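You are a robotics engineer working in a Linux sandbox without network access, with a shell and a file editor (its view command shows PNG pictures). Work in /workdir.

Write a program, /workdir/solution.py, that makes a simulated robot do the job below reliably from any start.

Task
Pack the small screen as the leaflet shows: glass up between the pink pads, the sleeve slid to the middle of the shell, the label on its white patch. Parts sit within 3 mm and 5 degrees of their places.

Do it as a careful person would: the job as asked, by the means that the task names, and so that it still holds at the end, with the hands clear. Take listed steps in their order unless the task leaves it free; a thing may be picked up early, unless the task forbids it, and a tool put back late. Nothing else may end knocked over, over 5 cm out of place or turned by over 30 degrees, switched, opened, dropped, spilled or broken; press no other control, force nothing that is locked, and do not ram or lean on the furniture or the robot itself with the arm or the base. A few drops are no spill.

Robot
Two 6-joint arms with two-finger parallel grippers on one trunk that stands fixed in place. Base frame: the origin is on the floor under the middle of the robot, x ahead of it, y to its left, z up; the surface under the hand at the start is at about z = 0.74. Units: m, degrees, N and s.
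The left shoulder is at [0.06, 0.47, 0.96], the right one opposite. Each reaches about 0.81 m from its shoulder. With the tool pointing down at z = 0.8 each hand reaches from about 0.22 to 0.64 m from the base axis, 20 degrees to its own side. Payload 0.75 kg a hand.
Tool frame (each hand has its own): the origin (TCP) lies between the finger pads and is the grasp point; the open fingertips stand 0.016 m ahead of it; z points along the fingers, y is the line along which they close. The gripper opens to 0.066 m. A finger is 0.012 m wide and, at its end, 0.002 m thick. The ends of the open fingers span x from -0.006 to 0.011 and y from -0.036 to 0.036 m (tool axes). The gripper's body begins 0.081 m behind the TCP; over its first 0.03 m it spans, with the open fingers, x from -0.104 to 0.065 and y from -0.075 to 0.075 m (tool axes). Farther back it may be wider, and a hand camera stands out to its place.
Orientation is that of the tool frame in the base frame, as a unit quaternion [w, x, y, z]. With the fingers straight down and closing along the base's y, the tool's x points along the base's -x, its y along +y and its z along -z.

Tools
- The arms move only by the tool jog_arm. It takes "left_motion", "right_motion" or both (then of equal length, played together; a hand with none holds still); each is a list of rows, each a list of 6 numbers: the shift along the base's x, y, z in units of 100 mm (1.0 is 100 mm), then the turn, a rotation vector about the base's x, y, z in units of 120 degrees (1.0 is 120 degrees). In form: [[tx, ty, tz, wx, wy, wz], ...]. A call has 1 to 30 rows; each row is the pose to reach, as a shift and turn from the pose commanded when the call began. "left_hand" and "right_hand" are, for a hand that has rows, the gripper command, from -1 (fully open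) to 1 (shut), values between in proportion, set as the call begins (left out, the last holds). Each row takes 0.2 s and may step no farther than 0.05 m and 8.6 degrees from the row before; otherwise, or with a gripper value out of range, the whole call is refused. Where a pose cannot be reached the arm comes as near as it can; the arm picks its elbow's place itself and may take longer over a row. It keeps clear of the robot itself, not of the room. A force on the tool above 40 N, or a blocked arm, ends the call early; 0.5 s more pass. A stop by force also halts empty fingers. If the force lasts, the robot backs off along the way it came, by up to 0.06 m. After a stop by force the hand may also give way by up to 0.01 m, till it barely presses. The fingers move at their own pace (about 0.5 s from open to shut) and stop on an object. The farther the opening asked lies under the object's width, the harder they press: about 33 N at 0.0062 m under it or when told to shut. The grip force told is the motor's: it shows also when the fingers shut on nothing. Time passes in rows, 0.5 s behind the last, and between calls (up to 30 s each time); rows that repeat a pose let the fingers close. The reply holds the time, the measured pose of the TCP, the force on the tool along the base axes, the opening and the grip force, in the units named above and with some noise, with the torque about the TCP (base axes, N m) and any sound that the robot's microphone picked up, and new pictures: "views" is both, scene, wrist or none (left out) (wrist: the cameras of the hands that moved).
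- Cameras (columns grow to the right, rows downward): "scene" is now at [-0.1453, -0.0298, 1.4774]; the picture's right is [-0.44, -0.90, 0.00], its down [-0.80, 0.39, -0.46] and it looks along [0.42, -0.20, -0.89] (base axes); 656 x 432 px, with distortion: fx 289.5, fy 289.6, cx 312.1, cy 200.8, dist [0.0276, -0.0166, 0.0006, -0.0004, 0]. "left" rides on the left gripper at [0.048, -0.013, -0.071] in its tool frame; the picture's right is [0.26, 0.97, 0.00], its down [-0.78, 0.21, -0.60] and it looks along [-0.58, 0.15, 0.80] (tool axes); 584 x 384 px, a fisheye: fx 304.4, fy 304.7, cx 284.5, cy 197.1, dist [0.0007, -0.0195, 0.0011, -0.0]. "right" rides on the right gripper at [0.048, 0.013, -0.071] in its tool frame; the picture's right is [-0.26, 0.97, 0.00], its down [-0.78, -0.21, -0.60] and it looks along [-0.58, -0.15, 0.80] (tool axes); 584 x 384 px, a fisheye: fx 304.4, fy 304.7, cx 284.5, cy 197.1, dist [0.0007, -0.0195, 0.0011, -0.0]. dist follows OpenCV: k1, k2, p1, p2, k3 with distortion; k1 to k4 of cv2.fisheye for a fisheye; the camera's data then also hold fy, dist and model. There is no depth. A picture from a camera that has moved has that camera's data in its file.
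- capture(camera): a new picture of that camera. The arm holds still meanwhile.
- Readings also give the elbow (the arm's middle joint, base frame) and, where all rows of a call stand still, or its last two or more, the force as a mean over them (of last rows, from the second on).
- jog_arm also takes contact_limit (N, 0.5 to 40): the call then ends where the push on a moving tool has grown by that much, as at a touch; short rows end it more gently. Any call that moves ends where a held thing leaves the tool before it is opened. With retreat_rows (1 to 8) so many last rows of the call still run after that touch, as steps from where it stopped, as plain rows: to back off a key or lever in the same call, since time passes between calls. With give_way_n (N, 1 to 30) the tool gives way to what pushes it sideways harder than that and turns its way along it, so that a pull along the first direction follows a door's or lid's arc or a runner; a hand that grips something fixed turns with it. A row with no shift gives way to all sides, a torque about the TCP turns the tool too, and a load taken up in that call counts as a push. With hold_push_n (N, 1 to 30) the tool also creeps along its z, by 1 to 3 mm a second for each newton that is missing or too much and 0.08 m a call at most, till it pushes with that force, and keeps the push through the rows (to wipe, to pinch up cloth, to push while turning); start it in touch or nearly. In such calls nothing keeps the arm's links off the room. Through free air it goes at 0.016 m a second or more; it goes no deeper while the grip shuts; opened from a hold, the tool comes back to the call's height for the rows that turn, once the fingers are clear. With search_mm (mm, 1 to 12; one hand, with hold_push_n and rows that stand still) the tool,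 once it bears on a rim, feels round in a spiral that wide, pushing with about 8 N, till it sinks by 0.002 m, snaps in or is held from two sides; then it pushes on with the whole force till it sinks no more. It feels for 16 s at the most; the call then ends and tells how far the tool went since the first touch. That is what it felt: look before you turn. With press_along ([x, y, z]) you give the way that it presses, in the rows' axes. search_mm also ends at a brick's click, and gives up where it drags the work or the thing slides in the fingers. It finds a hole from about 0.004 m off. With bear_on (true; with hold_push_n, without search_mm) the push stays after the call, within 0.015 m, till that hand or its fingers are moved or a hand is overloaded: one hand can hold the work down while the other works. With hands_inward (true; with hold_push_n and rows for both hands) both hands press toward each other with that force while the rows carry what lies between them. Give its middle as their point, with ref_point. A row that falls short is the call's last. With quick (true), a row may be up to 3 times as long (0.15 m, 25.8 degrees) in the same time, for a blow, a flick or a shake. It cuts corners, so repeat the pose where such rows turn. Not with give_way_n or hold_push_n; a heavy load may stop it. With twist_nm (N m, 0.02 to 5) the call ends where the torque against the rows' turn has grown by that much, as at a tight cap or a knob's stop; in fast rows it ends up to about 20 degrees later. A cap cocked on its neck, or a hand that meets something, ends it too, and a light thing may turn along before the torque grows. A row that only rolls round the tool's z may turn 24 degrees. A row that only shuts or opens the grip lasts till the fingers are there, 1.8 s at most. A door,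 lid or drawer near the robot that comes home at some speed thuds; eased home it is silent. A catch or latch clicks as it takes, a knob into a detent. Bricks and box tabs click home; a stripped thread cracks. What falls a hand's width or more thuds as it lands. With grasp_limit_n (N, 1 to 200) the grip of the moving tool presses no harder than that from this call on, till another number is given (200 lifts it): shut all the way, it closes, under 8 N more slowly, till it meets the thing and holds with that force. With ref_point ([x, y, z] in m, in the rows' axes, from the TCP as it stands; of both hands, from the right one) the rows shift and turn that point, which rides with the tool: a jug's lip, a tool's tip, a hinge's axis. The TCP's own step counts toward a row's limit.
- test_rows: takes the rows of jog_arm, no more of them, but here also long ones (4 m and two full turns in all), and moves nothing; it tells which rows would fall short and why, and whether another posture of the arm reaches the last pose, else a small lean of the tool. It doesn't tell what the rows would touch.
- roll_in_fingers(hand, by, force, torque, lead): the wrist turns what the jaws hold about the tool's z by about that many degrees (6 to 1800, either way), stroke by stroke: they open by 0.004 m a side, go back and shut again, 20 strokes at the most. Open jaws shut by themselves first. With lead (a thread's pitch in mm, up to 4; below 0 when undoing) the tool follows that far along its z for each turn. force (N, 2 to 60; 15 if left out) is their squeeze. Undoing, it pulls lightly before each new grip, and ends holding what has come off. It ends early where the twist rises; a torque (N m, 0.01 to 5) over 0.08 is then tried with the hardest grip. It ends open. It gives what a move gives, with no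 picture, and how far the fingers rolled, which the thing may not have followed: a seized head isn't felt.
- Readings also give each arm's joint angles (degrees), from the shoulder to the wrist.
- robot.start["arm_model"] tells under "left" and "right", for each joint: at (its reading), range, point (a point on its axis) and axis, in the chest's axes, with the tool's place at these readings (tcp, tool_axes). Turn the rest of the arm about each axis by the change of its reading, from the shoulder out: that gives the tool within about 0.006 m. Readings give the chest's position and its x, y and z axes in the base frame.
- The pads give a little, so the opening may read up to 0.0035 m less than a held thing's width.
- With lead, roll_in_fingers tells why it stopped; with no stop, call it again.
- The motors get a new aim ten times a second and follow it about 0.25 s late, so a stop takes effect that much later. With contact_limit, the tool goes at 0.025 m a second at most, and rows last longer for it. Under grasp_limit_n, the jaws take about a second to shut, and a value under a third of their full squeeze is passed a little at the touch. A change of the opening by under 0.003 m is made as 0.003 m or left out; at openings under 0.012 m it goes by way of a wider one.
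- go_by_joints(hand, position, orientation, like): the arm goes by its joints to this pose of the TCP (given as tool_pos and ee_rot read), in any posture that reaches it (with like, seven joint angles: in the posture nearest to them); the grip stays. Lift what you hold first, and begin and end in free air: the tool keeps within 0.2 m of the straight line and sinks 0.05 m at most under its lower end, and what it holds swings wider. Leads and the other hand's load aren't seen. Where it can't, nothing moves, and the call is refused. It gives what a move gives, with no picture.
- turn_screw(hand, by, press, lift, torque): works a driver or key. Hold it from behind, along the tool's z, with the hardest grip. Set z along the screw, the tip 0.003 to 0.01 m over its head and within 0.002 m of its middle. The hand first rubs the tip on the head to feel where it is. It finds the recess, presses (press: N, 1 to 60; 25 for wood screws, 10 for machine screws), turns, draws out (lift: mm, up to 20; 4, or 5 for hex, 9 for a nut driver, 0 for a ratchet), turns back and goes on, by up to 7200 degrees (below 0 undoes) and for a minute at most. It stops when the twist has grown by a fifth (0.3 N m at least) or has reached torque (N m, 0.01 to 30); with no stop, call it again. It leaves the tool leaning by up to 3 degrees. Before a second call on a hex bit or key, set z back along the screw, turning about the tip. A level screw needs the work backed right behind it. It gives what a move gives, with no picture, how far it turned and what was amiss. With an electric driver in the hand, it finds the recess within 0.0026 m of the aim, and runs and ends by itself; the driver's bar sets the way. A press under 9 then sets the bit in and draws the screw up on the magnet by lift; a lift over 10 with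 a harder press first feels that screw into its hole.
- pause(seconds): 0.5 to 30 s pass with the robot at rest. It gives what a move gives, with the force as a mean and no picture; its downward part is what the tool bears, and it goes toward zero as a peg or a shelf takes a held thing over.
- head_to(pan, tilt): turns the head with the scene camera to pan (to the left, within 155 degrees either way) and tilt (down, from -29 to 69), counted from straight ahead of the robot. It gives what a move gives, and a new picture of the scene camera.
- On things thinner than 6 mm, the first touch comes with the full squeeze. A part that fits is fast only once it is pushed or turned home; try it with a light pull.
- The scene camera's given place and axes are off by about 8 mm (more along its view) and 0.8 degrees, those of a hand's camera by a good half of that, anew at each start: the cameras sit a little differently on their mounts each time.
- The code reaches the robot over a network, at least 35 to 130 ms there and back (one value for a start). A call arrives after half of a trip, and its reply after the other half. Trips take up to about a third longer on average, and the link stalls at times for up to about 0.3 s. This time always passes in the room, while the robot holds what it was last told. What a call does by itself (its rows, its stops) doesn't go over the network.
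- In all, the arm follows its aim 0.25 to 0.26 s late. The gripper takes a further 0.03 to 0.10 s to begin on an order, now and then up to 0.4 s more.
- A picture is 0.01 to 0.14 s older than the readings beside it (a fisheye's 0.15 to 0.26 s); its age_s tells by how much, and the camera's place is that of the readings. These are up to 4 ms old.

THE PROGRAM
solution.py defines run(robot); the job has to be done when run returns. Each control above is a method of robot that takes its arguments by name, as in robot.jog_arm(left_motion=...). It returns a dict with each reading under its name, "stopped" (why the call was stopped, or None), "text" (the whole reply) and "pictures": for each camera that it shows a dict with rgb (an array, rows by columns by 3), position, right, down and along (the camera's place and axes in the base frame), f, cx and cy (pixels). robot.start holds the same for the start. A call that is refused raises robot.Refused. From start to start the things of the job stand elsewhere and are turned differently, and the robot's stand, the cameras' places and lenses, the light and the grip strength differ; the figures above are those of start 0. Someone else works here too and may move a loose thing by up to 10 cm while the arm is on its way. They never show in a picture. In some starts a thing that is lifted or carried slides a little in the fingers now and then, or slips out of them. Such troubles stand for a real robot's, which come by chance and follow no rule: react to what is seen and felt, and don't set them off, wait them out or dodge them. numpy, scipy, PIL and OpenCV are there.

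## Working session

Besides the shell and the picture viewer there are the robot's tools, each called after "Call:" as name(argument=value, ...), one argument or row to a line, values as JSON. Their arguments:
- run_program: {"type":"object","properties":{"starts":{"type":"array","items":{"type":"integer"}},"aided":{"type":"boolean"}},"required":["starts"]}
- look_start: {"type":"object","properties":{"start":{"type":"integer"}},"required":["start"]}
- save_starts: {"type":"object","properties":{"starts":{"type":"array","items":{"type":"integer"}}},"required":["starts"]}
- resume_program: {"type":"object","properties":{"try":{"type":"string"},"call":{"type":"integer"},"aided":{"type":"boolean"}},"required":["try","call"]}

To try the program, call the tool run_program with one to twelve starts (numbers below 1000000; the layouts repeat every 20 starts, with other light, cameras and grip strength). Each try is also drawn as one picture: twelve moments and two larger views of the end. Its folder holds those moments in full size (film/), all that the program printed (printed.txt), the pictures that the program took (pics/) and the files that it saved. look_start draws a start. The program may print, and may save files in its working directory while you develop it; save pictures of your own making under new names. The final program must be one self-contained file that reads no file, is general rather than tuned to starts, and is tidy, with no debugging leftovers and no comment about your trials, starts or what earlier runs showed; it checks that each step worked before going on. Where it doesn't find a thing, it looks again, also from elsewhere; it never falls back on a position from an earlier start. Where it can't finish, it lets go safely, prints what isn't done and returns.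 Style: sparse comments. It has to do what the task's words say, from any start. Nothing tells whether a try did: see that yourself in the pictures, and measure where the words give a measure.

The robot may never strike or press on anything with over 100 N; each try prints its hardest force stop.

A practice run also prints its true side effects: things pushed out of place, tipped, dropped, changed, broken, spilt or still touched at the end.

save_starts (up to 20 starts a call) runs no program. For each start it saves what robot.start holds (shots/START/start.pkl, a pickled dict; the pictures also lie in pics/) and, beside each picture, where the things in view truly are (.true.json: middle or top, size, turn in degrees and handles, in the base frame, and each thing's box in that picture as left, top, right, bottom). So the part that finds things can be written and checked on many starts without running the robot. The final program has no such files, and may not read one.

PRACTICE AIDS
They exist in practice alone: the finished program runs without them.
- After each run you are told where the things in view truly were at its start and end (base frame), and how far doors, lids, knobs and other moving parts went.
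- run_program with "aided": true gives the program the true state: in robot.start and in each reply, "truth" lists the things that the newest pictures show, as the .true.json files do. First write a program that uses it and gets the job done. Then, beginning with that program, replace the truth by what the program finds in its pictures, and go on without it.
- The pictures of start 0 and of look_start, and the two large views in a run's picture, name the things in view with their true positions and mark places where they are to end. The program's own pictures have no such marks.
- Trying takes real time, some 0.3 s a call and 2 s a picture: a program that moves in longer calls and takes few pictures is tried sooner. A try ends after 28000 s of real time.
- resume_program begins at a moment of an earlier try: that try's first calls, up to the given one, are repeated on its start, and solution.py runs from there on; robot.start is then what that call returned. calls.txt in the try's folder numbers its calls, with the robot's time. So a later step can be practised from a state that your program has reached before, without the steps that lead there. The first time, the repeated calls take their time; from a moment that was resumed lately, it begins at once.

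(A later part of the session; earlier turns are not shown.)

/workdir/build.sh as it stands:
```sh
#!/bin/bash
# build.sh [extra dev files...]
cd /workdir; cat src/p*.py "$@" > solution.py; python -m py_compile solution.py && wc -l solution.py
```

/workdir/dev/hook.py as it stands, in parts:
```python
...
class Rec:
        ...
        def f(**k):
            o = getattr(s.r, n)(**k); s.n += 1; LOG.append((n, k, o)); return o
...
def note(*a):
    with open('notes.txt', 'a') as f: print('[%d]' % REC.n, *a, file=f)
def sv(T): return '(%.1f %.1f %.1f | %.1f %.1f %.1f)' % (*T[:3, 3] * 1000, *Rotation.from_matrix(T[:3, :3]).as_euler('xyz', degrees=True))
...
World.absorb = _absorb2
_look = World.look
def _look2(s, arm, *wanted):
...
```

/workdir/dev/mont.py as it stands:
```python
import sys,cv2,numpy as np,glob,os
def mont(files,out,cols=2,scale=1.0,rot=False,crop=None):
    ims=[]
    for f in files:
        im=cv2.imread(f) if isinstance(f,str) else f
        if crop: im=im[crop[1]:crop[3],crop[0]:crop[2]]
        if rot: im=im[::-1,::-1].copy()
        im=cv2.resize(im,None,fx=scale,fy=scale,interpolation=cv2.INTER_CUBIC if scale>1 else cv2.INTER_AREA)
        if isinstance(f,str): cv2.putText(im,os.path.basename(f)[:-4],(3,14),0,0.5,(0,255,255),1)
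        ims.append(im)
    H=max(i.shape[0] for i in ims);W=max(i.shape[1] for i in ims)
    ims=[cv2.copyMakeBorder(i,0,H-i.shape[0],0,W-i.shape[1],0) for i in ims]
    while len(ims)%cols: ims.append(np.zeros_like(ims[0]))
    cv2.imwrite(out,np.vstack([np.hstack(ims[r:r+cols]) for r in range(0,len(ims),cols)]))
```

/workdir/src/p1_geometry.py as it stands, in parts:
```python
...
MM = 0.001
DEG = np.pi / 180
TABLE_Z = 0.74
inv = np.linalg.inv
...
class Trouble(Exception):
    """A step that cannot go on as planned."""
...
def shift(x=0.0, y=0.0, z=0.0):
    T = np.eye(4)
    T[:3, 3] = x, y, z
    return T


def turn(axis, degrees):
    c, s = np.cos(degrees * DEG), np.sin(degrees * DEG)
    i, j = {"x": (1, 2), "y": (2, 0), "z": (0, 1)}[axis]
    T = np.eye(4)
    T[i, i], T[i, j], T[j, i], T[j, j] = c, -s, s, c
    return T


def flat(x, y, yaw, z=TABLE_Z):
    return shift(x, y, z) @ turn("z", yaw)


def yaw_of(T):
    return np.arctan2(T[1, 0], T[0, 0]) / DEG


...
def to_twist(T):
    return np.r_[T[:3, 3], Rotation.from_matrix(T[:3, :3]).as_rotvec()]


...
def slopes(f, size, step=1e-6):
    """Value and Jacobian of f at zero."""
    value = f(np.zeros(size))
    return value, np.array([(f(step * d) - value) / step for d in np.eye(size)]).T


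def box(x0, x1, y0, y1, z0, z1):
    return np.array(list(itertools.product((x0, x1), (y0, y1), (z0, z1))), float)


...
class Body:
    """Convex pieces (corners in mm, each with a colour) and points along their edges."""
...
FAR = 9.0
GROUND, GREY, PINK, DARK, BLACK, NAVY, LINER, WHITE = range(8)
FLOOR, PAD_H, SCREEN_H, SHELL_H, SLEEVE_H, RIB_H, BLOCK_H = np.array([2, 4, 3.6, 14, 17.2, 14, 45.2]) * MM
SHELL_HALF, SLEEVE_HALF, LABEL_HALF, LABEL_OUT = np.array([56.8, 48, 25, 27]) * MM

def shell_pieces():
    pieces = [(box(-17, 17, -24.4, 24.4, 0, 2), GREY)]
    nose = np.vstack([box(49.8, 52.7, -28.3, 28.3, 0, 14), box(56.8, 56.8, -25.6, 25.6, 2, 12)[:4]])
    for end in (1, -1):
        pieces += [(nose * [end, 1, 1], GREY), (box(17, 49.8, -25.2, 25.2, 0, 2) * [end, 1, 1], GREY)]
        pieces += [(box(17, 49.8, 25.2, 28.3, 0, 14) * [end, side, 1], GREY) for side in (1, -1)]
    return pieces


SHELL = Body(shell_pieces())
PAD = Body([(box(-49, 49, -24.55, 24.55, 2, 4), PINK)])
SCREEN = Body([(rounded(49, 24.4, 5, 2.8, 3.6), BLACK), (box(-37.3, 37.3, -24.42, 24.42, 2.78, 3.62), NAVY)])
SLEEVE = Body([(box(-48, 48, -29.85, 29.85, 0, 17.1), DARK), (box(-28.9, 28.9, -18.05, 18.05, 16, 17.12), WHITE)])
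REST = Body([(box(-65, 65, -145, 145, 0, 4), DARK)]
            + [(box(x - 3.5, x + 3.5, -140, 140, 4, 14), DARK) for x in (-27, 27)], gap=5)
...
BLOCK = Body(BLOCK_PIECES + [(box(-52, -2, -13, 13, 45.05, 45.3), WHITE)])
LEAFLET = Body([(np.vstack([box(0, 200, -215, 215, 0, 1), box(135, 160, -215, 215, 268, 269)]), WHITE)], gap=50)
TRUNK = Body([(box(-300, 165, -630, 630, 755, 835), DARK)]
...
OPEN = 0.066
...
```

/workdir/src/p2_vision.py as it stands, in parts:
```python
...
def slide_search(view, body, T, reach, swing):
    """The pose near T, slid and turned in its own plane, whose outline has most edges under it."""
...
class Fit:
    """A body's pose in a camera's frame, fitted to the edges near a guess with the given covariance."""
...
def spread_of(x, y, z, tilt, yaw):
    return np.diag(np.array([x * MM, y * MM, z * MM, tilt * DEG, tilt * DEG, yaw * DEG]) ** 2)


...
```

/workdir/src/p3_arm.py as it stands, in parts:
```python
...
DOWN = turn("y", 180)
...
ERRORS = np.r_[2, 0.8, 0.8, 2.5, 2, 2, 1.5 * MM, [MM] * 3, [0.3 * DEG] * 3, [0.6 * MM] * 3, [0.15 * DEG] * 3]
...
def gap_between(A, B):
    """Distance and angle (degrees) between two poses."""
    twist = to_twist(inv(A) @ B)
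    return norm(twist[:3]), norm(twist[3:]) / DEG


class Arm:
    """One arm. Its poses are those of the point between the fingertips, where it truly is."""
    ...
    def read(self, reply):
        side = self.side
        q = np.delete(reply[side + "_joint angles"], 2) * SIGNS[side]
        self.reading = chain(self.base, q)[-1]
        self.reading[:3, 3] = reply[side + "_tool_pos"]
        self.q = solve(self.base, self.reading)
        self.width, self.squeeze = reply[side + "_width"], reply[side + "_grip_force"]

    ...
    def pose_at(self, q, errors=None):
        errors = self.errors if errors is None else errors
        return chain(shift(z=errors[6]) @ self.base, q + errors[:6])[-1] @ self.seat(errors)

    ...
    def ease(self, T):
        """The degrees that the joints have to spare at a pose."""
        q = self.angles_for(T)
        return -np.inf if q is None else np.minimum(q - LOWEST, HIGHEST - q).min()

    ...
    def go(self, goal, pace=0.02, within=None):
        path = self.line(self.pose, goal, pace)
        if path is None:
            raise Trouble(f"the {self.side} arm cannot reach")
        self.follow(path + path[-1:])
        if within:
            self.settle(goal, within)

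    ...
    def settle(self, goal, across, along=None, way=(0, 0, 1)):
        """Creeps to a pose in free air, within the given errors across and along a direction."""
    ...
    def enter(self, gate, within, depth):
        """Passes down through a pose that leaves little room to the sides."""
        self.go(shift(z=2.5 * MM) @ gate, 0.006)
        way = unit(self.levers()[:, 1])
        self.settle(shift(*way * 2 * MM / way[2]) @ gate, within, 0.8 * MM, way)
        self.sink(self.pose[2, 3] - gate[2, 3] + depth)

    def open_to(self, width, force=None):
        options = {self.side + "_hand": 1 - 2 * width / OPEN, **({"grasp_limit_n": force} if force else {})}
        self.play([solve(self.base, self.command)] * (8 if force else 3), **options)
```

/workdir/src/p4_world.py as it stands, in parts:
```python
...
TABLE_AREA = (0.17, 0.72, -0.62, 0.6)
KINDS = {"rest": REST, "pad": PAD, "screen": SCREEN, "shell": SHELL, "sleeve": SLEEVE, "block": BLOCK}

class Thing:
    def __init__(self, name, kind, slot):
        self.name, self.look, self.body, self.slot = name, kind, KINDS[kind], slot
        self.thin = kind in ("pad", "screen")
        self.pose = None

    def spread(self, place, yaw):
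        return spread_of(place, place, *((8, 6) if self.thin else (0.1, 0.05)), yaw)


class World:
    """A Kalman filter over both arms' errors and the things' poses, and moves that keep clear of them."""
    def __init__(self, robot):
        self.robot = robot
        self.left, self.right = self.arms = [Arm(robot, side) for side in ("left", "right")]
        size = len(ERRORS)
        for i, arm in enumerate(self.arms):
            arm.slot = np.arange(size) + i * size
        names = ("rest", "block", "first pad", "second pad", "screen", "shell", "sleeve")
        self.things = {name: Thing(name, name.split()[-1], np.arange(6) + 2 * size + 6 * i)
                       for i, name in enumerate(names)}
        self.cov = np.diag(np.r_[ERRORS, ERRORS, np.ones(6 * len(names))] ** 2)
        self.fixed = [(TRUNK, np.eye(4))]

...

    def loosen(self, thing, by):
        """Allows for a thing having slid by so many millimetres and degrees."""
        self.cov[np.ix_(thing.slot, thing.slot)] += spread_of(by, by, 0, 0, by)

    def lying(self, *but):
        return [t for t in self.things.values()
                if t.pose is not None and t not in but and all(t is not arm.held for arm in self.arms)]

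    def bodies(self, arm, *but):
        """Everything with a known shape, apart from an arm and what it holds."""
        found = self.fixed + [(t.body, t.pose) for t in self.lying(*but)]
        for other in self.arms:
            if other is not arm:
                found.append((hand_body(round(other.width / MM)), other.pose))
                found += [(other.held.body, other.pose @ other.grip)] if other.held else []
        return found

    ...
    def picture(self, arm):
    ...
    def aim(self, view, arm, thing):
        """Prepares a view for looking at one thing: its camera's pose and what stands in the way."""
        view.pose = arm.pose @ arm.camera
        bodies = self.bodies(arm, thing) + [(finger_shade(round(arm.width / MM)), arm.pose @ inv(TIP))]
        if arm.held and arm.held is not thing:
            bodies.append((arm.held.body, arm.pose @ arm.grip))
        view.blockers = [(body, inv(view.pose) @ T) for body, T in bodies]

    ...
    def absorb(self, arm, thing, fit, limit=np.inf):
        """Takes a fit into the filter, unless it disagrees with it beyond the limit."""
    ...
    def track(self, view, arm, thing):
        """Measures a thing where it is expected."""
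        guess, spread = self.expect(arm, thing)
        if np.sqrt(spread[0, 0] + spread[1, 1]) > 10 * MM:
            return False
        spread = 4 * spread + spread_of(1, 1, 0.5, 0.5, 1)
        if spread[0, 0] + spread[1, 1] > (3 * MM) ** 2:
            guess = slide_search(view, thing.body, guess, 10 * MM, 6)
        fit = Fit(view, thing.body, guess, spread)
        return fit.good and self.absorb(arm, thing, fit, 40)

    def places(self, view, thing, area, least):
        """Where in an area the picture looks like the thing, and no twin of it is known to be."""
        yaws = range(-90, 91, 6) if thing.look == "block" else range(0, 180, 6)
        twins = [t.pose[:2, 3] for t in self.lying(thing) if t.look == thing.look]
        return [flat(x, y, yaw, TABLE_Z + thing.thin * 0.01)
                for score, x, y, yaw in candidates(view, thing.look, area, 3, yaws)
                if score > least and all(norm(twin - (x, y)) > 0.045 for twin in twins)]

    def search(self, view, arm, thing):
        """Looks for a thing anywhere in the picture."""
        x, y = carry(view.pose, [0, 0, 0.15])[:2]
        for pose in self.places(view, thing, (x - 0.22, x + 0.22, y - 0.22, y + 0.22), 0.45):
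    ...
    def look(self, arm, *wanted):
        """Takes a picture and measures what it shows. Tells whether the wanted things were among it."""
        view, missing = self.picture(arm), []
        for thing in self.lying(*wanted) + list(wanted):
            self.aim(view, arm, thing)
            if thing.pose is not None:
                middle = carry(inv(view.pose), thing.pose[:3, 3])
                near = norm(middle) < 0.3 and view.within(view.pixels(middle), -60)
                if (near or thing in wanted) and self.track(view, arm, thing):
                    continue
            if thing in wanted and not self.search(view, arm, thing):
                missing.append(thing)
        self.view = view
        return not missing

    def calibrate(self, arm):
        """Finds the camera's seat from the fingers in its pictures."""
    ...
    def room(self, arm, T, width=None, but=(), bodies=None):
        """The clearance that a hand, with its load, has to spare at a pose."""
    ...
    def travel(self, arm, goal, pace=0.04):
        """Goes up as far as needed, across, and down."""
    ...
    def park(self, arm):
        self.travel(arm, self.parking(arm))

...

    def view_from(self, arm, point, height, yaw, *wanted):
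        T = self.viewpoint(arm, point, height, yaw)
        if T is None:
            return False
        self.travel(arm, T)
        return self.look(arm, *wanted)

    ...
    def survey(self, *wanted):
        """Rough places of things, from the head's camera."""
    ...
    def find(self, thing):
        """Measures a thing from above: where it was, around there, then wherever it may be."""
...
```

View /workdir/v/a.png

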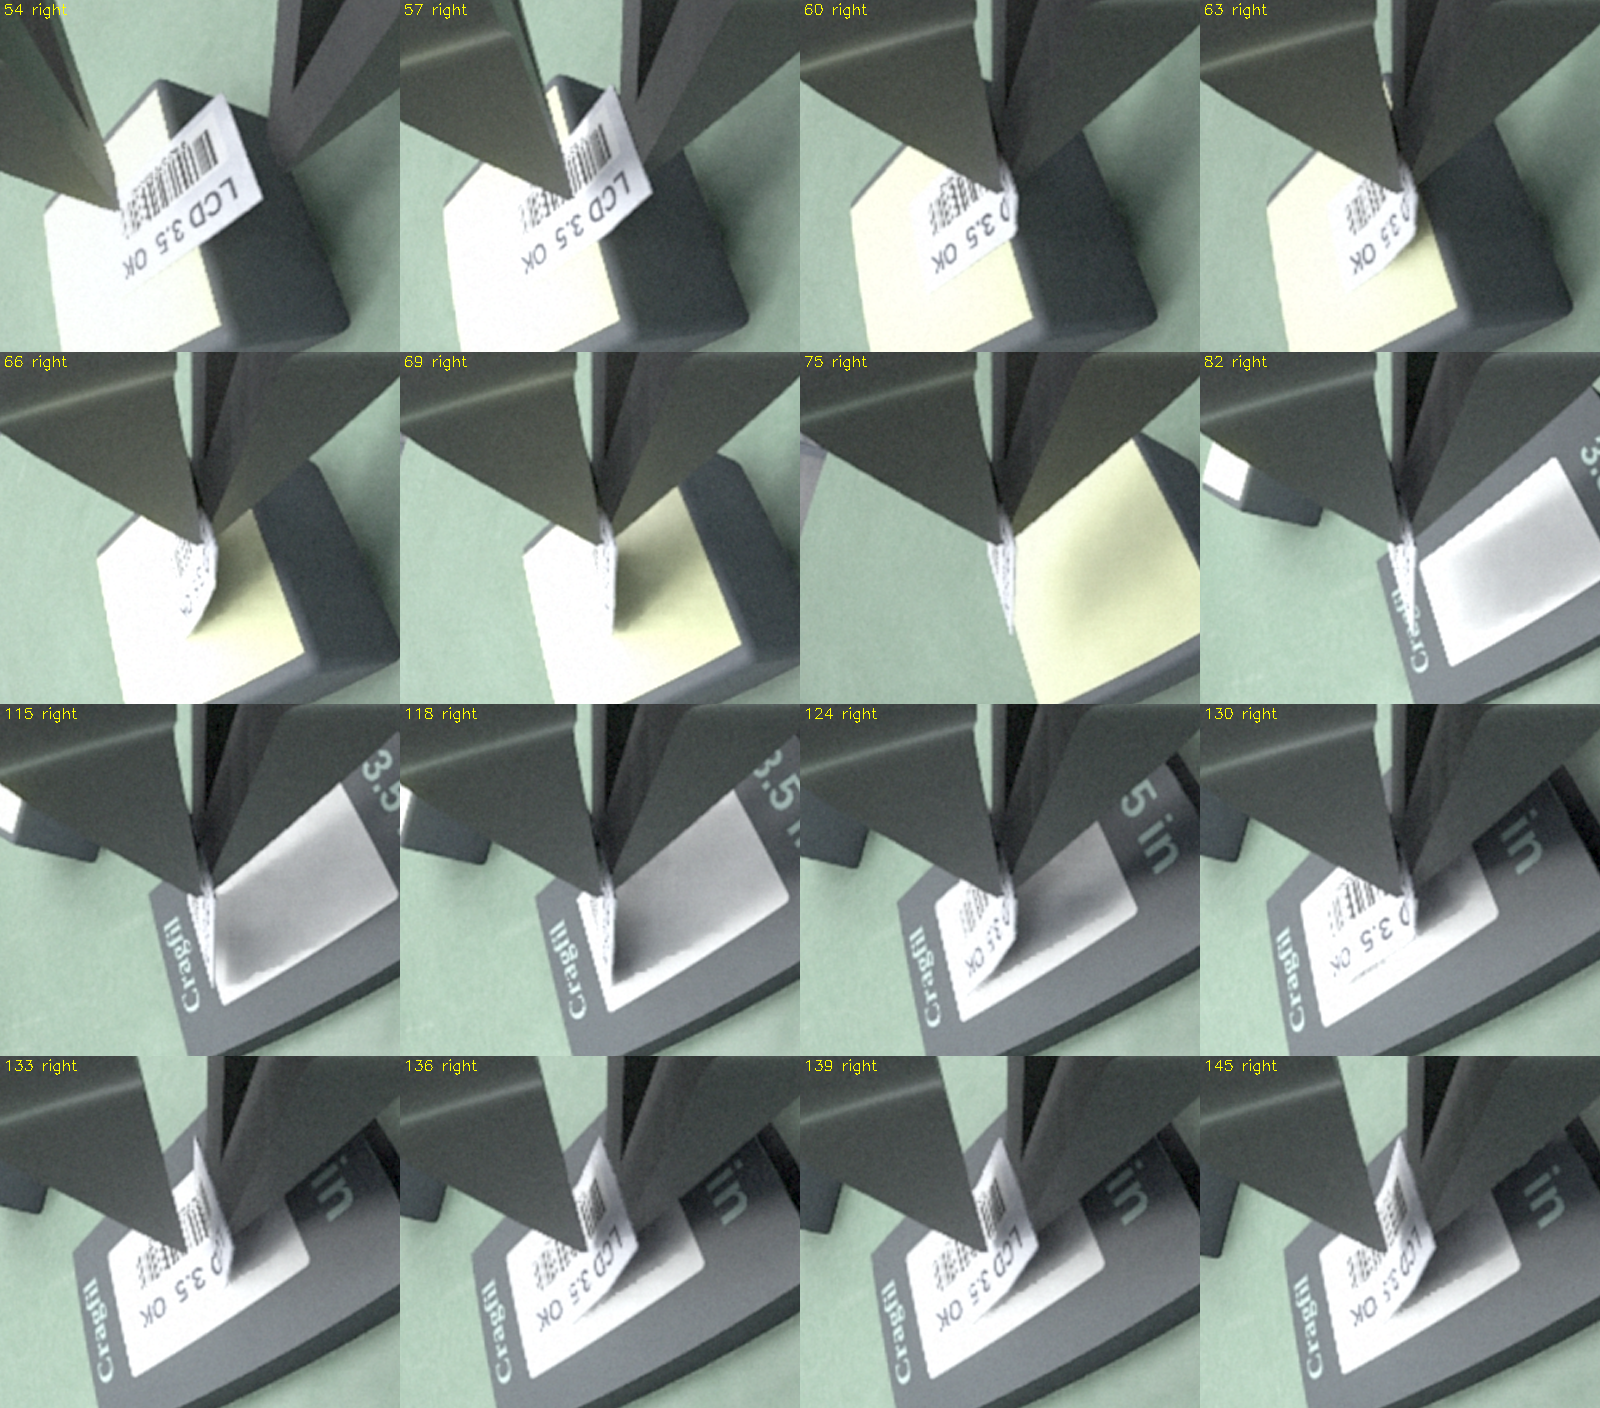

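View /workdir/v/b.png

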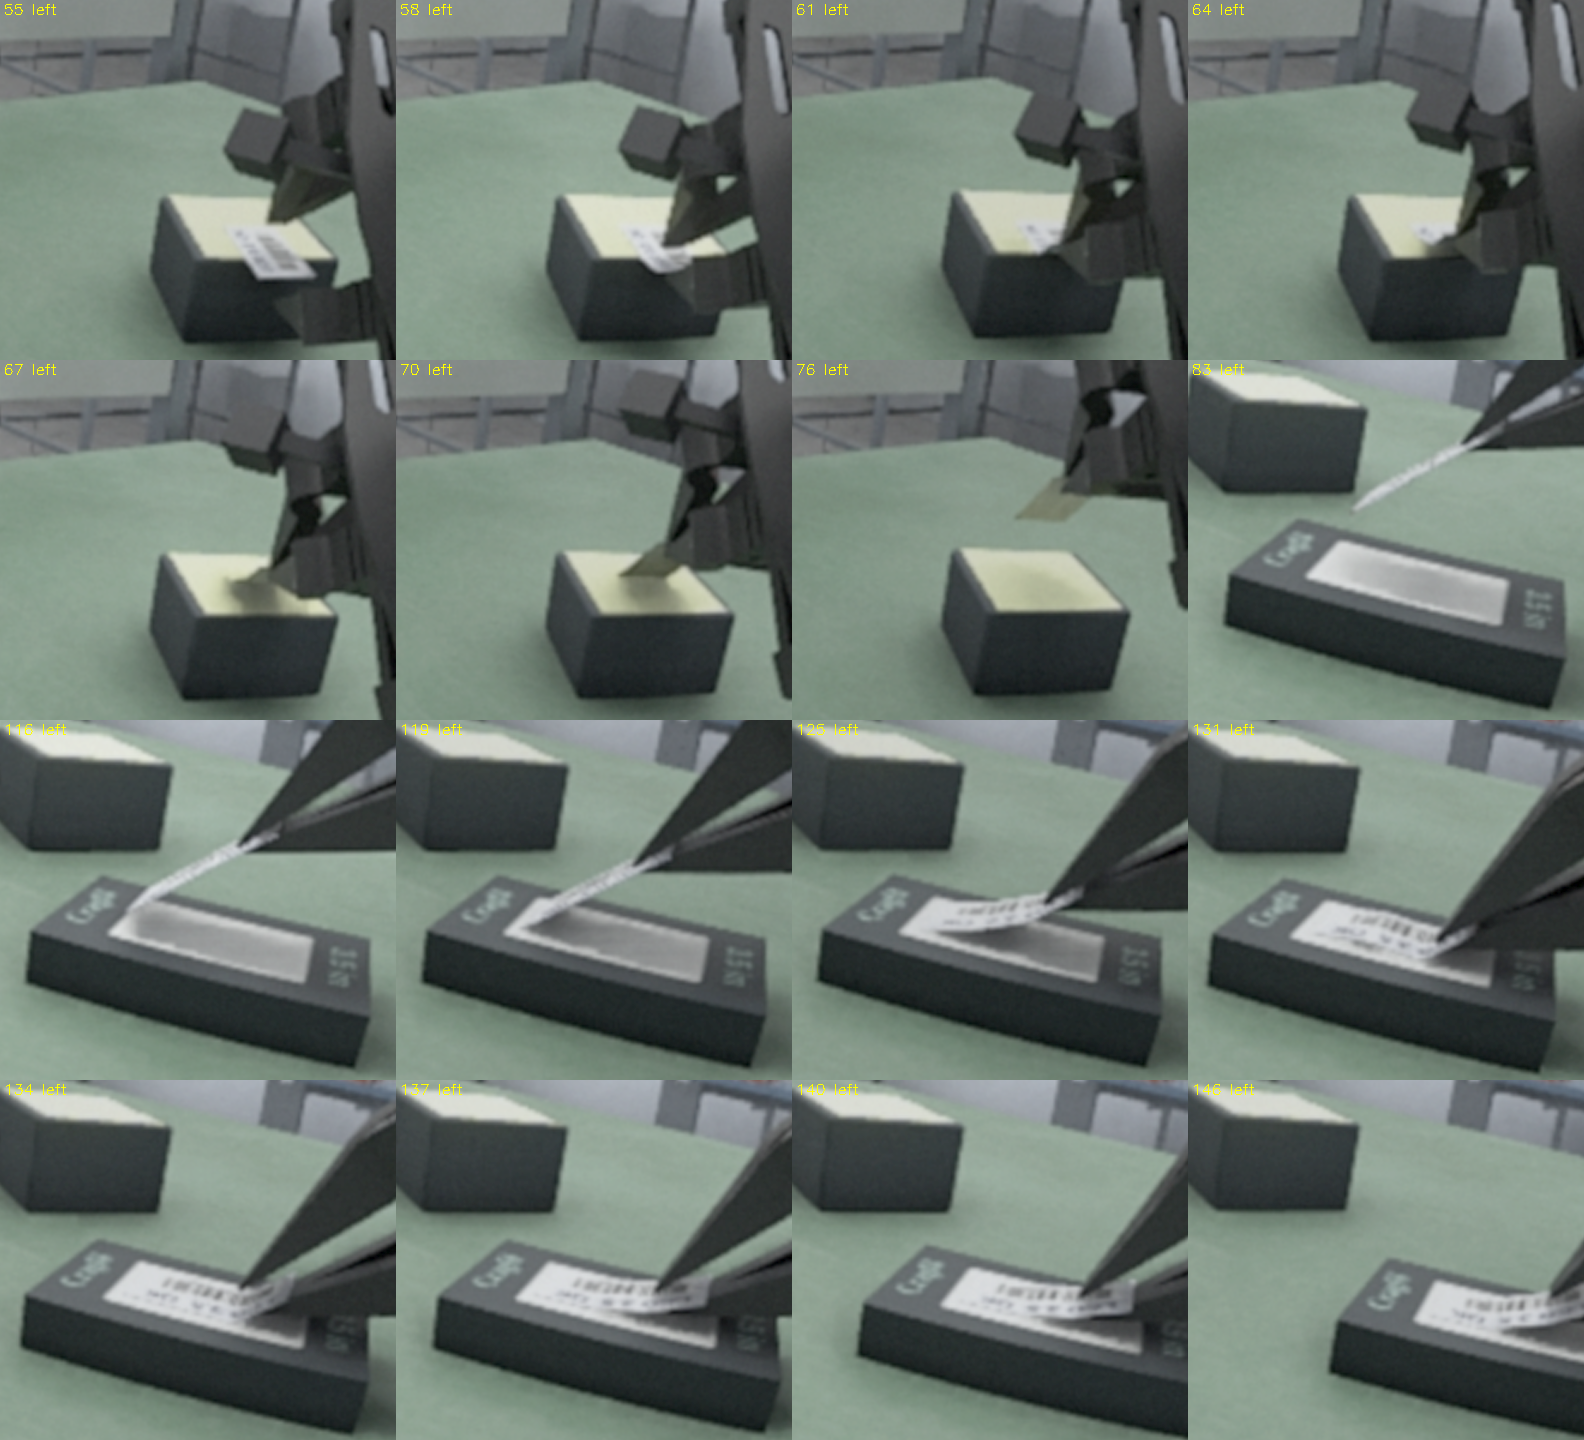

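```bash
cd /workdir && python - <<'E'
s=open('src/p1_geometry.py').read()
s=s.replace("GROUND, GREY, PINK, DARK, BLACK, NAVY, LINER, WHITE = range(8)","GROUND, GREY, PINK, DARK, BLACK, NAVY, LINER, WHITE, FILLING = range(9)")
s=s.replace('''def shell_pieces():
    pieces = [(box(-17, 17, -24.4, 24.4, 0, 2), GREY)]
''','''def shell_body(level):
    """The shell, filled up to a level."""
    pieces = [(box(-17, 17, -24.4, 24.4, 0, 2), GREY)]
    if level > FLOOR:
        pieces.append((box(-49.9, 49.9, -25.3, 25.3, 1.9, level / MM), FILLING))
''')
s=s.replace('''    return pieces


SHELL = Body(shell_pieces())''','''    return Body(pieces)


SHELL = shell_body(FLOOR)''')
s=s.replace('''LEAFLET = Body(''','''LABEL = Body([(box(-25, 25, -13, 13, 0, 0.2), WHITE)], gap=1.5)
LEAFLET = Body(''')
open('src/p1_geometry.py','w').write(s)

s=open('src/p4_world.py').read()
s=s.replace('''KINDS = {"rest": REST, "pad": PAD, "screen": SCREEN, "shell": SHELL, "sleeve": SLEEVE, "block": BLOCK}''','''KINDS = {"rest": REST, "pad": PAD, "screen": SCREEN, "shell": SHELL, "sleeve": SLEEVE, "block": BLOCK, "label": LABEL}''')
s=s.replace('''"screen", "shell", "sleeve")
''','''"screen", "shell", "sleeve", "label")
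''')
s=s.replace('''    def loosen(self, thing, by):''','''    def let_go(self, arm, by=2):
        """What a hand held stays where the hand believed it to be."""
        thing, arm.held = arm.held, None
        pose = arm.pose @ arm.grip
        _, H = slopes(lambda x: to_twist(inv(pose) @ arm.pose_at(arm.q, arm.errors + x) @ arm.grip), len(ERRORS))
        if not thing.thin:
            pose, H[2:5] = flat(*pose[:2, 3], yaw_of(pose)), 0
        cross = H @ self.cov[arm.slot]
        self.cov[thing.slot], self.cov[:, thing.slot] = cross, cross.T
        self.cov[np.ix_(thing.slot, thing.slot)] = cross[:, arm.slot] @ H.T + thing.spread(by, by)
        thing.pose = pose

    def loosen(self, thing, by):''')
s=s.replace('''                found += [(other.held.body, other.pose @ other.grip)] if other.held else []
''','''                if other.held and other.held not in but:
                    found.append((other.held.body, other.pose @ other.grip))
''')
s=s.replace('''        fit = Fit(view, thing.body, guess, spread)
        return fit.good and self.absorb(arm, thing, fit, 40)
''','''        fit = Fit(view, thing.body, guess, spread)
        return fit.good and self.absorb(arm, thing, fit, 40)

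    def track_load(self, view, arm, holder, spread):
        """Measures how a thing sits in a hand, in a picture of either hand."""
        self.aim(view, arm, holder.held)
        guess = inv(view.pose) @ holder.pose @ holder.grip
        for start, widen in ((guess, 1), (slide_search(view, holder.held.body, guess, 10 * MM, 9), 4)):
            fit = Fit(view, holder.held.body, start, widen * spread, (12, 8, 5, 3, 2, 2))
            if fit.good and fit.quality > 0.75:
                holder.grip = inv(holder.pose) @ view.pose @ fit.T
                return True
        return False
''')
s=s.replace('''        view, missing = self.picture(arm), []
        for thing in self.lying(*wanted) + list(wanted):
''','''        view, missing = self.picture(arm), []
        if arm.held in wanted and not self.track_load(view, arm, arm, spread_of(3, 0.6, 1, 3, 1.5)):
            missing.append(arm.held)
        for thing in self.lying(*wanted) + [t for t in wanted if t is not arm.held]:
''')
open('src/p4_world.py','w').write(s)

s=open('dev/hook.py').read()
s=s.replace("_look = World.look","""_tl = World.track_load
def _tl2(s, view, arm, holder, *a):
    g = holder.grip; ok = _tl(s, view, arm, holder, *a); f = World.lastfit
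    note('    load', holder.held.name, 'q %.2f n %d' % (f.quality, f.count), 'inn', sv(inv(g) @ holder.grip), 'grip', sv(inv(holder.grip)) if ok else 'FAILED')
    return ok
World.track_load = _tl2
_settle = Arm.settle
def _settle2(s, goal, *a, **k):
    n = REC.n; ok = _settle(s, goal, *a, **k)
    note('    settle', s.side[0], ok, REC.n - n, 'off', sv(inv(goal) @ s.pose))
    return ok
Arm.settle = _settle2
_open = Arm.open_to
def _open2(s, width, *a, **k):
    p = s.pose; _open(s, width, *a, **k)
    note('    open', s.side[0], '%.1f -> %.1f f %.1f' % (width * 1000, s.width * 1000, s.squeeze), 'moved', (s.pose - p)[:3, 3] * 1000)
Arm.open_to = _open2
_look = World.look""")
open('dev/hook.py','w').write(s)
E
cat > src/p5_task.py <<'E'


# ---------------------------------------------------------------- the job

HALF_TURN = turn("z", 180)
LANE = shift(SHELL_HALF + SLEEVE_HALF + 0.012)
# For gripping a thing by its long sides: its width, the squeeze, the fingertips' height, places along it.
GRIPS = {PAD: (0.049, 4, -0.3 * MM, (0,)), SCREEN: (0.049, 8, -0.3 * MM, (0,)),
         SHELL: (0.0566, 10, 4 * MM, (26, -26)), SLEEVE: (0.0597, 6, 4 * MM, (0, 20, -20))}


def side_grasp(along, height, lean, flip=0):
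    return shift(along * MM, 0, height + 4 * MM * abs(np.sin(lean * DEG))) @ turn("y", lean) @ turn("z", flip) @ DOWN


def side_grasps(thing):
    _, _, height, places = GRIPS[thing.kind]
    height = max(height, TABLE_Z + 0.7 * MM - thing.pose[2, 3])
    return [side_grasp(along, height, lean, flip)
            for lean in (0, 10, -10, 20, -20, 30, -30) for along in places for flip in (0, 180)]


class Job(World):
    def __init__(self, robot):
        super().__init__(robot)
        self.rest, self.block, *self.parts, self.shell, self.sleeve, self.label = self.things.values()
        self.level = FLOOR

    def plan_move(self, thing, goal, but=(), margin=6):
        """An arm, a grasp and a goal (the one given or its half turn) that suit both ends of a move."""
        for grasp, arm in itertools.product(side_grasps(thing), self.arms):
            if self.suits(arm, thing.pose @ grasp, OPEN, (thing, *but), margin):
                for there in (goal, goal @ HALF_TURN):
                    if self.suits(arm, there @ grasp, OPEN, (thing, self.shell, *but), margin):
                        return arm, grasp, there
        return None

    def suits(self, arm, T, width, but, margin=6):
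        """Whether a hand has reach and room at a pose, and reach above it."""
        return (min(arm.ease(T), arm.ease(shift(z=0.03) @ T)) > margin
                and self.room(arm, T, width, bodies=self.scenery(*but)) > 0)

    def take(self, arm, thing, grasp):
        width, force = GRIPS[thing.kind][:2]
        self.park(self.other(arm))
        arm.open_to(OPEN)
        for height in (0.05, 0.025):
            self.travel(arm, shift(z=height) @ thing.pose @ grasp)
            before = thing.pose
            if not self.look(arm, thing) or (gap_between(before, thing.pose) > np.array([0.015, 12])).any():
                raise Trouble(f"the {thing.name} is not where it was")
        arm.go(thing.pose @ grasp, 0.006)
        arm.settle(thing.pose @ grasp, 1.2 * MM, 0.5 * MM)
        arm.open_to(0, force)
        if not -6 * MM < arm.width - width < 2 * MM:
            raise Trouble(f"the {thing.name} is not between the fingers")
        seat = inv(thing.pose) @ arm.pose
        seat[1, 3] = 0
        arm.held, arm.grip = thing, inv(seat)

    def move(self, thing, goal):
        """Carries a thing to a place on the table."""
        plan = self.plan_move(thing, goal, margin=2)
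        if plan is None:
            raise Trouble(f"no hand can move the {thing.name}")
        arm, grasp, goal = plan
        self.take(arm, thing, grasp)
        self.travel(arm, shift(z=0.012) @ goal @ inv(arm.grip), 0.025)
        self.look(arm, thing)
        arm.go(shift(z=-0.5 * MM) @ goal @ inv(arm.grip), 0.005)
        self.release(arm, OPEN)

    def release(self, arm, width):
        thing = arm.held
        self.let_go(arm)
        arm.open_to(width)
        arm.go(shift(z=0.03) @ arm.pose, 0.008)
        return self.look(arm, thing)

    def load(self, part):
        """Lays a pad or the screen into the shell."""
        shell = self.shell
        self.find(part)
        plan = self.plan_move(part, shell.pose @ shift(z=self.level), margin=2)
        if plan is None:
            raise Trouble(f"no hand can bring the {part.name} to the shell")
        arm, grasp, there = plan
        facing = inv(shell.pose @ shift(z=self.level)) @ there
        self.take(arm, part, grasp)

        def over(height, back=0.0):
            return shell.pose @ facing @ shift(-back * np.sign(grasp[0, 0]), 0, SHELL_H + height) @ inv(arm.grip)

        self.travel(arm, over(0.012, 0.03), 0.025)
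        self.look(arm, part, shell)
        arm.go(over(0.004, 0.012), 0.008)
        self.look(arm, part, shell)
        note('gate', sv(inv(shell.pose @ facing) @ arm.pose @ arm.grip))
        arm.enter(over(0), 0.35 * MM, SHELL_H - self.level - 0.8 * MM)
        note('down', sv(inv(shell.pose @ facing) @ arm.pose @ arm.grip))
        self.look(arm, part)
        self.loosen(shell, 1)
        self.release(arm, 0.06)
        note('seat', sv(inv(shell.pose @ facing @ shift(z=self.level)) @ part.pose))
        self.level += SCREEN_H if part.kind is SCREEN else PAD_H
        part.pose, shell.body, shell.look = None, shell_body(self.level), "loaded"
E
python - <<'E'
s=open('/workdir/src/p4_world.py').read()
s=s.replace("self.name, self.look, self.body, self.slot = name, kind, KINDS[kind], slot\n","self.name, self.look, self.slot = name, kind, slot\n        self.kind = self.body = KINDS[kind]\n")
s=s.replace('''    def bodies(self, arm, *but):
        """Everything with a known shape, apart from an arm and what it holds."""
        found = self.fixed + [(t.body, t.pose) for t in self.lying(*but)]
''','''    def other(self, arm):
        return self.left if arm is self.right else self.right

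    def scenery(self, *but):
        return self.fixed + [(t.body, t.pose) for t in self.lying(*but)]

    def bodies(self, arm, *but):
        """Everything with a known shape, apart from an arm and what it holds."""
        found = self.scenery(*but)
''')
s=s.replace('''    def view_from(self, arm, point, height, yaw, *wanted):
        T =''','''    def view_from(self, arm, point, height, yaw, *wanted):
        self.park(self.other(arm))
        T =''')
open('/workdir/src/p4_world.py','w').write(s)
E
cat > dev/x3.py <<'E'


def run(robot):
    w=Job(robot); T=w.things
    for x in w.arms: w.calibrate(x)
    w.survey(*list(T.values())[:-1])
    for t in (w.sleeve,w.rest,w.shell): w.find(t)
    w.move(w.shell,flat(0.28,-0.01,-90))
    for p in (w.parts[0],w.parts[2],w.parts[1]): w.load(p)
    w.find(w.shell)
E
./build.sh dev/x3.py dev/hook.py
```

```text
1123 solution.py
```

Call:
run_program(
  starts=[12],
)

```text
start 12: the program ran to its end; ended at 96 s after 55 calls; force stops 0; side effects: pack pad is still touched; picture: runs/017_start12/film.png
truly, at the start (base frame, m): moulded screen shell middle [0.382, -0.034, 0.747], turned 167.0 degrees; foam pad middle [0.336, 0.126, 0.756], turned 3.0 degrees; small phone screen middle [0.33, 0.221, 0.756], turned 3.0 degrees; foam pad middle [0.325, 0.316, 0.756], turned 3.0 degrees; card sleeve middle [0.43, -0.217, 0.749], turned -169.0 degrees; sleeve label middle [0.53, -0.309, 0.785], turned -34.0 degrees; label block middle [0.552, -0.324, 0.762], turned -124.0 degrees; ribbed pad rest middle [0.33, 0.221, 0.747], turned -87.0 degrees; sleeve leaflet middle [0.631, 0.078, 0.873], turned -70.0 degrees
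truly, at the end (base frame, m): moulded screen shell middle [0.285, -0.015, 0.747], turned -89.0 degrees; foam pad middle [0.336, 0.125, 0.756], turned 3.0 degrees; small phone screen middle [0.33, 0.221, 0.756], turned 3.0 degrees; foam pad middle [0.325, 0.316, 0.756], turned 3.0 degrees; card sleeve middle [0.43, -0.217, 0.749], turned -169.0 degrees; sleeve label middle [0.53, -0.309, 0.785], turned -34.0 degrees; ribbed pad rest middle [0.33, 0.221, 0.747], turned -87.0 degrees; sleeve leaflet middle [0.631, 0.078, 0.873], turned -70.0 degrees; label block middle [0.552, -0.324, 0.762], turned -124.0 degrees
Traceback (most recent call last):
  File "solution.py", line 1121, in run
    try: _run(REC)
         ~~~~^^^^^
  File "solution.py", line 1061, in run
    for p in (w.parts[0],w.parts[2],w.parts[1]): w.load(p)
                                                 ~~~~~~^^^
  File "solution.py", line 1035, in load
    self.take(arm, part, grasp)
    ~~~~~~~~~^^^^^^^^^^^^^^^^^^
  File "solution.py", line 1002, in take
    raise Trouble(f"the {thing.name} is not between the fingers")
<run_path>.Trouble: the first pad is not between the fingers
```

```bash
cd /workdir && cut -c1-150 runs/017_start12/notes.txt | tail -n +9
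```

```text
[23]     l rest       q 0.70 n 108 d 204 chi   0.8 inn (2.0 2.7 1.2 | -1.9 -0.1 -1.7) (326.0 224.4 740.0 | -0.0 0.0 3.5)
[23] look left ['rest'] ok (297.1 230.9 849.1 | 178.2 -0.2 179.3) dq [-0.06  0.1   0.12  1.31  1.18 -0.02] z 0.1
[27]     r shell      q 0.86 n 145 d 215 chi   2.0 inn (-4.9 -0.2 2.1 | 0.3 -0.3 -0.9) (387.4 -34.8 740.0 | 0.0 -0.0 167.2)
[27] look right ['shell'] ok (348.9 -29.7 848.6 | -179.9 -0.1 180.0) dq [ 0.09  0.43 -0.13 -0.77 -0.88 -0.02] z 0.2
[29]     open l 66.0 -> 65.9 f 0.0 moved [1.24 0.29 1.73]
[32]     l shell      q 0.71 n  98 d 139 chi   0.3 inn (-7.6 0.0 0.4 | 0.4 -0.0 -1.4) (382.0 -32.0 740.0 | 0.0 -0.0 166.5)
[32] look left ['shell'] ok (363.8 -29.3 795.5 | -179.8 -0.2 -12.6) dq [-0.14  0.17  0.07  1.47  1.26 -0.02] z 0.2
[34]     l shell      q 0.66 n  94 d 111 chi   0.4 inn (0.1 -0.3 0.1 | -0.1 0.1 0.0) (378.2 -34.3 740.0 | -0.0 0.0 165.7)
[34] look left ['shell'] ok (353.9 -27.4 768.3 | -179.8 -0.0 -14.1) dq [-0.55  0.2  -0.    1.45  1.33  0.42] z 0.1
[35]     settle l True 0 off (-0.5 -0.8 -0.2 | 0.2 -0.1 -0.1)
[36]     open l 0.0 -> 55.9 f 9.5 moved [-0.11 -0.08 -0.2 ]
[40]     load shell q 0.49 n 70 inn (0.0 0.0 0.0 | -0.0 0.0 0.0) grip FAILED
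[40] look left ['shell'] MISSING q 0.49 n 70 (281.3 -36.4 758.5 | -179.8 0.5 90.2) dq [-0.55  0.2  -0.    1.45  1.33  0.42] z 0.1
[42]     open l 66.0 -> 65.9 f 0.1 moved [-0.73  0.69 -1.96]
[44] look left ['shell'] MISSING q 0.50 n 94 (282.2 -37.5 775.1 | -180.0 0.5 90.2) dq [-0.55  0.2  -0.    1.45  1.33  0.42] z 0.1
[47]     l shell      q 0.71 n  59 d 237 chi   5.9 inn (-6.5 -5.7 9.1 | 1.4 0.0 0.2) (279.5 -10.3 740.0 | 0.0 -0.0 -88.8)
[47]     l first pad  q 1.00 n 100 d 200 chi   0.3 inn (-3.1 0.1 4.0 | 0.3 0.4 -2.5) (329.6 127.2 753.9 | 0.2 0.4 3.5)
[47] look left ['first pad'] ok (305.0 131.5 860.4 | -179.9 0.3 -179.0) dq [-0.61  0.25 -0.09  1.48  1.44 -0.7 ] z 0.0
[48]     open l 66.0 -> 65.9 f 0.0 moved [ 0.1   0.17 -0.26]
[50]     l first pad  q 1.00 n  91 d 141 chi   0.8 inn (0.1 -0.3 -0.8 | 0.1 -0.4 -0.0) (331.0 127.8 753.4 | 0.2 0.2 3.6)
[50] look left ['first pad'] ok (330.1 126.4 804.9 | 180.0 -0.2 -176.6) dq [-0.39  0.23 -0.06  1.44  1.4  -0.56] z 0.0
[52]     l rest       q 0.70 n  50 d 167 chi   0.2 inn (-0.2 -0.4 0.2 | 0.0 0.0 -0.1) (324.5 222.5 740.0 | 0.0 0.0 3.5)
[52]     l first pad  q 1.00 n  91 d 117 chi   0.5 inn (-0.1 0.1 -0.3 | -0.1 -0.2 0.0) (330.5 127.5 753.2 | 0.1 0.1 3.5)
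[52] look left ['first pad'] ok (330.2 125.3 778.8 | -179.9 -0.2 -176.7) dq [-0.45  0.22 -0.03  1.4   1.37 -0.51] z -0.0
[54]     settle l True 1 off (-0.2 -1.1 0.1 | 0.1 0.1 0.1)
[55]     open l 0.0 -> 42.3 f 3.4 moved [ 0.12  0.51 -0.5 ]
[55] Traceback (most recent call last):
  File "solution.py", line 1121, in run
    try: _run(REC)
         ~~~~^^^^^
  File "solution.py", line 1061, in run
    for p in (w.parts[0],w.parts[2],w.parts[1]): w.load(p)
                                                 ~~~~~~^^^
  File "solution.py", line 1035, in load
    self.take(arm, part, grasp)
    ~~~~~~~~~^^^^^^^^^^^^^^^^^^
  File "solution.py", line 1002, in take
    raise Trouble(f"the {thing.name} is not between the fingers")
<run_path>.Trouble: the first pad is not between the fingers
```

```bash
cd /workdir/dev && python show.py 017_start12 32 34 40 44 47 52 s=0.9 c=3
```

```text
[32, 34, 40, 44, 47, 52]
```

View /workdir/v/a.png

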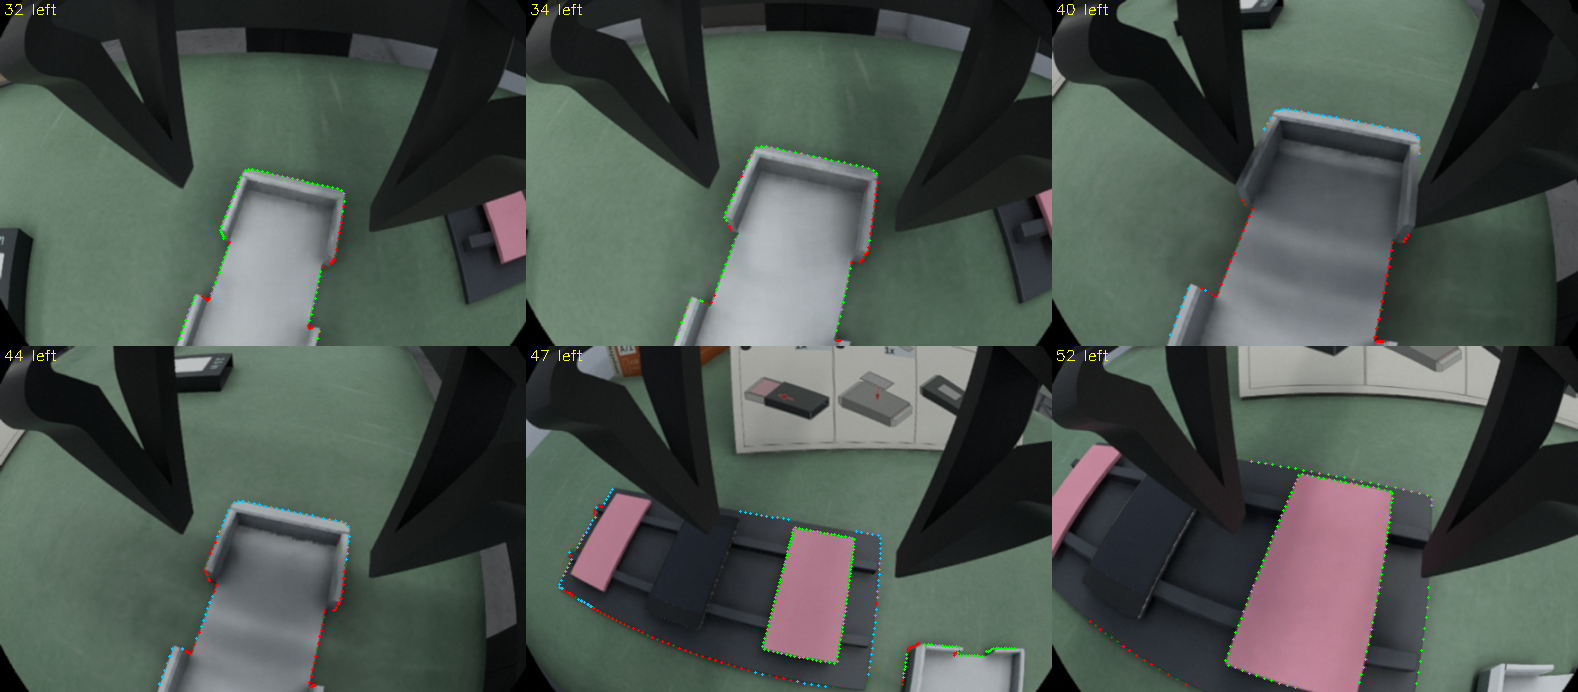

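```bash
cd /workdir/dev && python show.py 017_start12 34 40 44 s=2.4 c=3 crop=170,130,400,384 g=0.7 && python show.py 017_start12 34 40 44 s=2.4 c=3 crop=170,130,400,384 g=0.7 raw o=b && python -c "
import cv2,numpy as np
cv2.imwrite('../v/a.png',np.vstack([cv2.imread('../v/a.png'),cv2.imread('../v/b.png')]))"
```

```text
[34, 40, 44]
[34, 40, 44]
```

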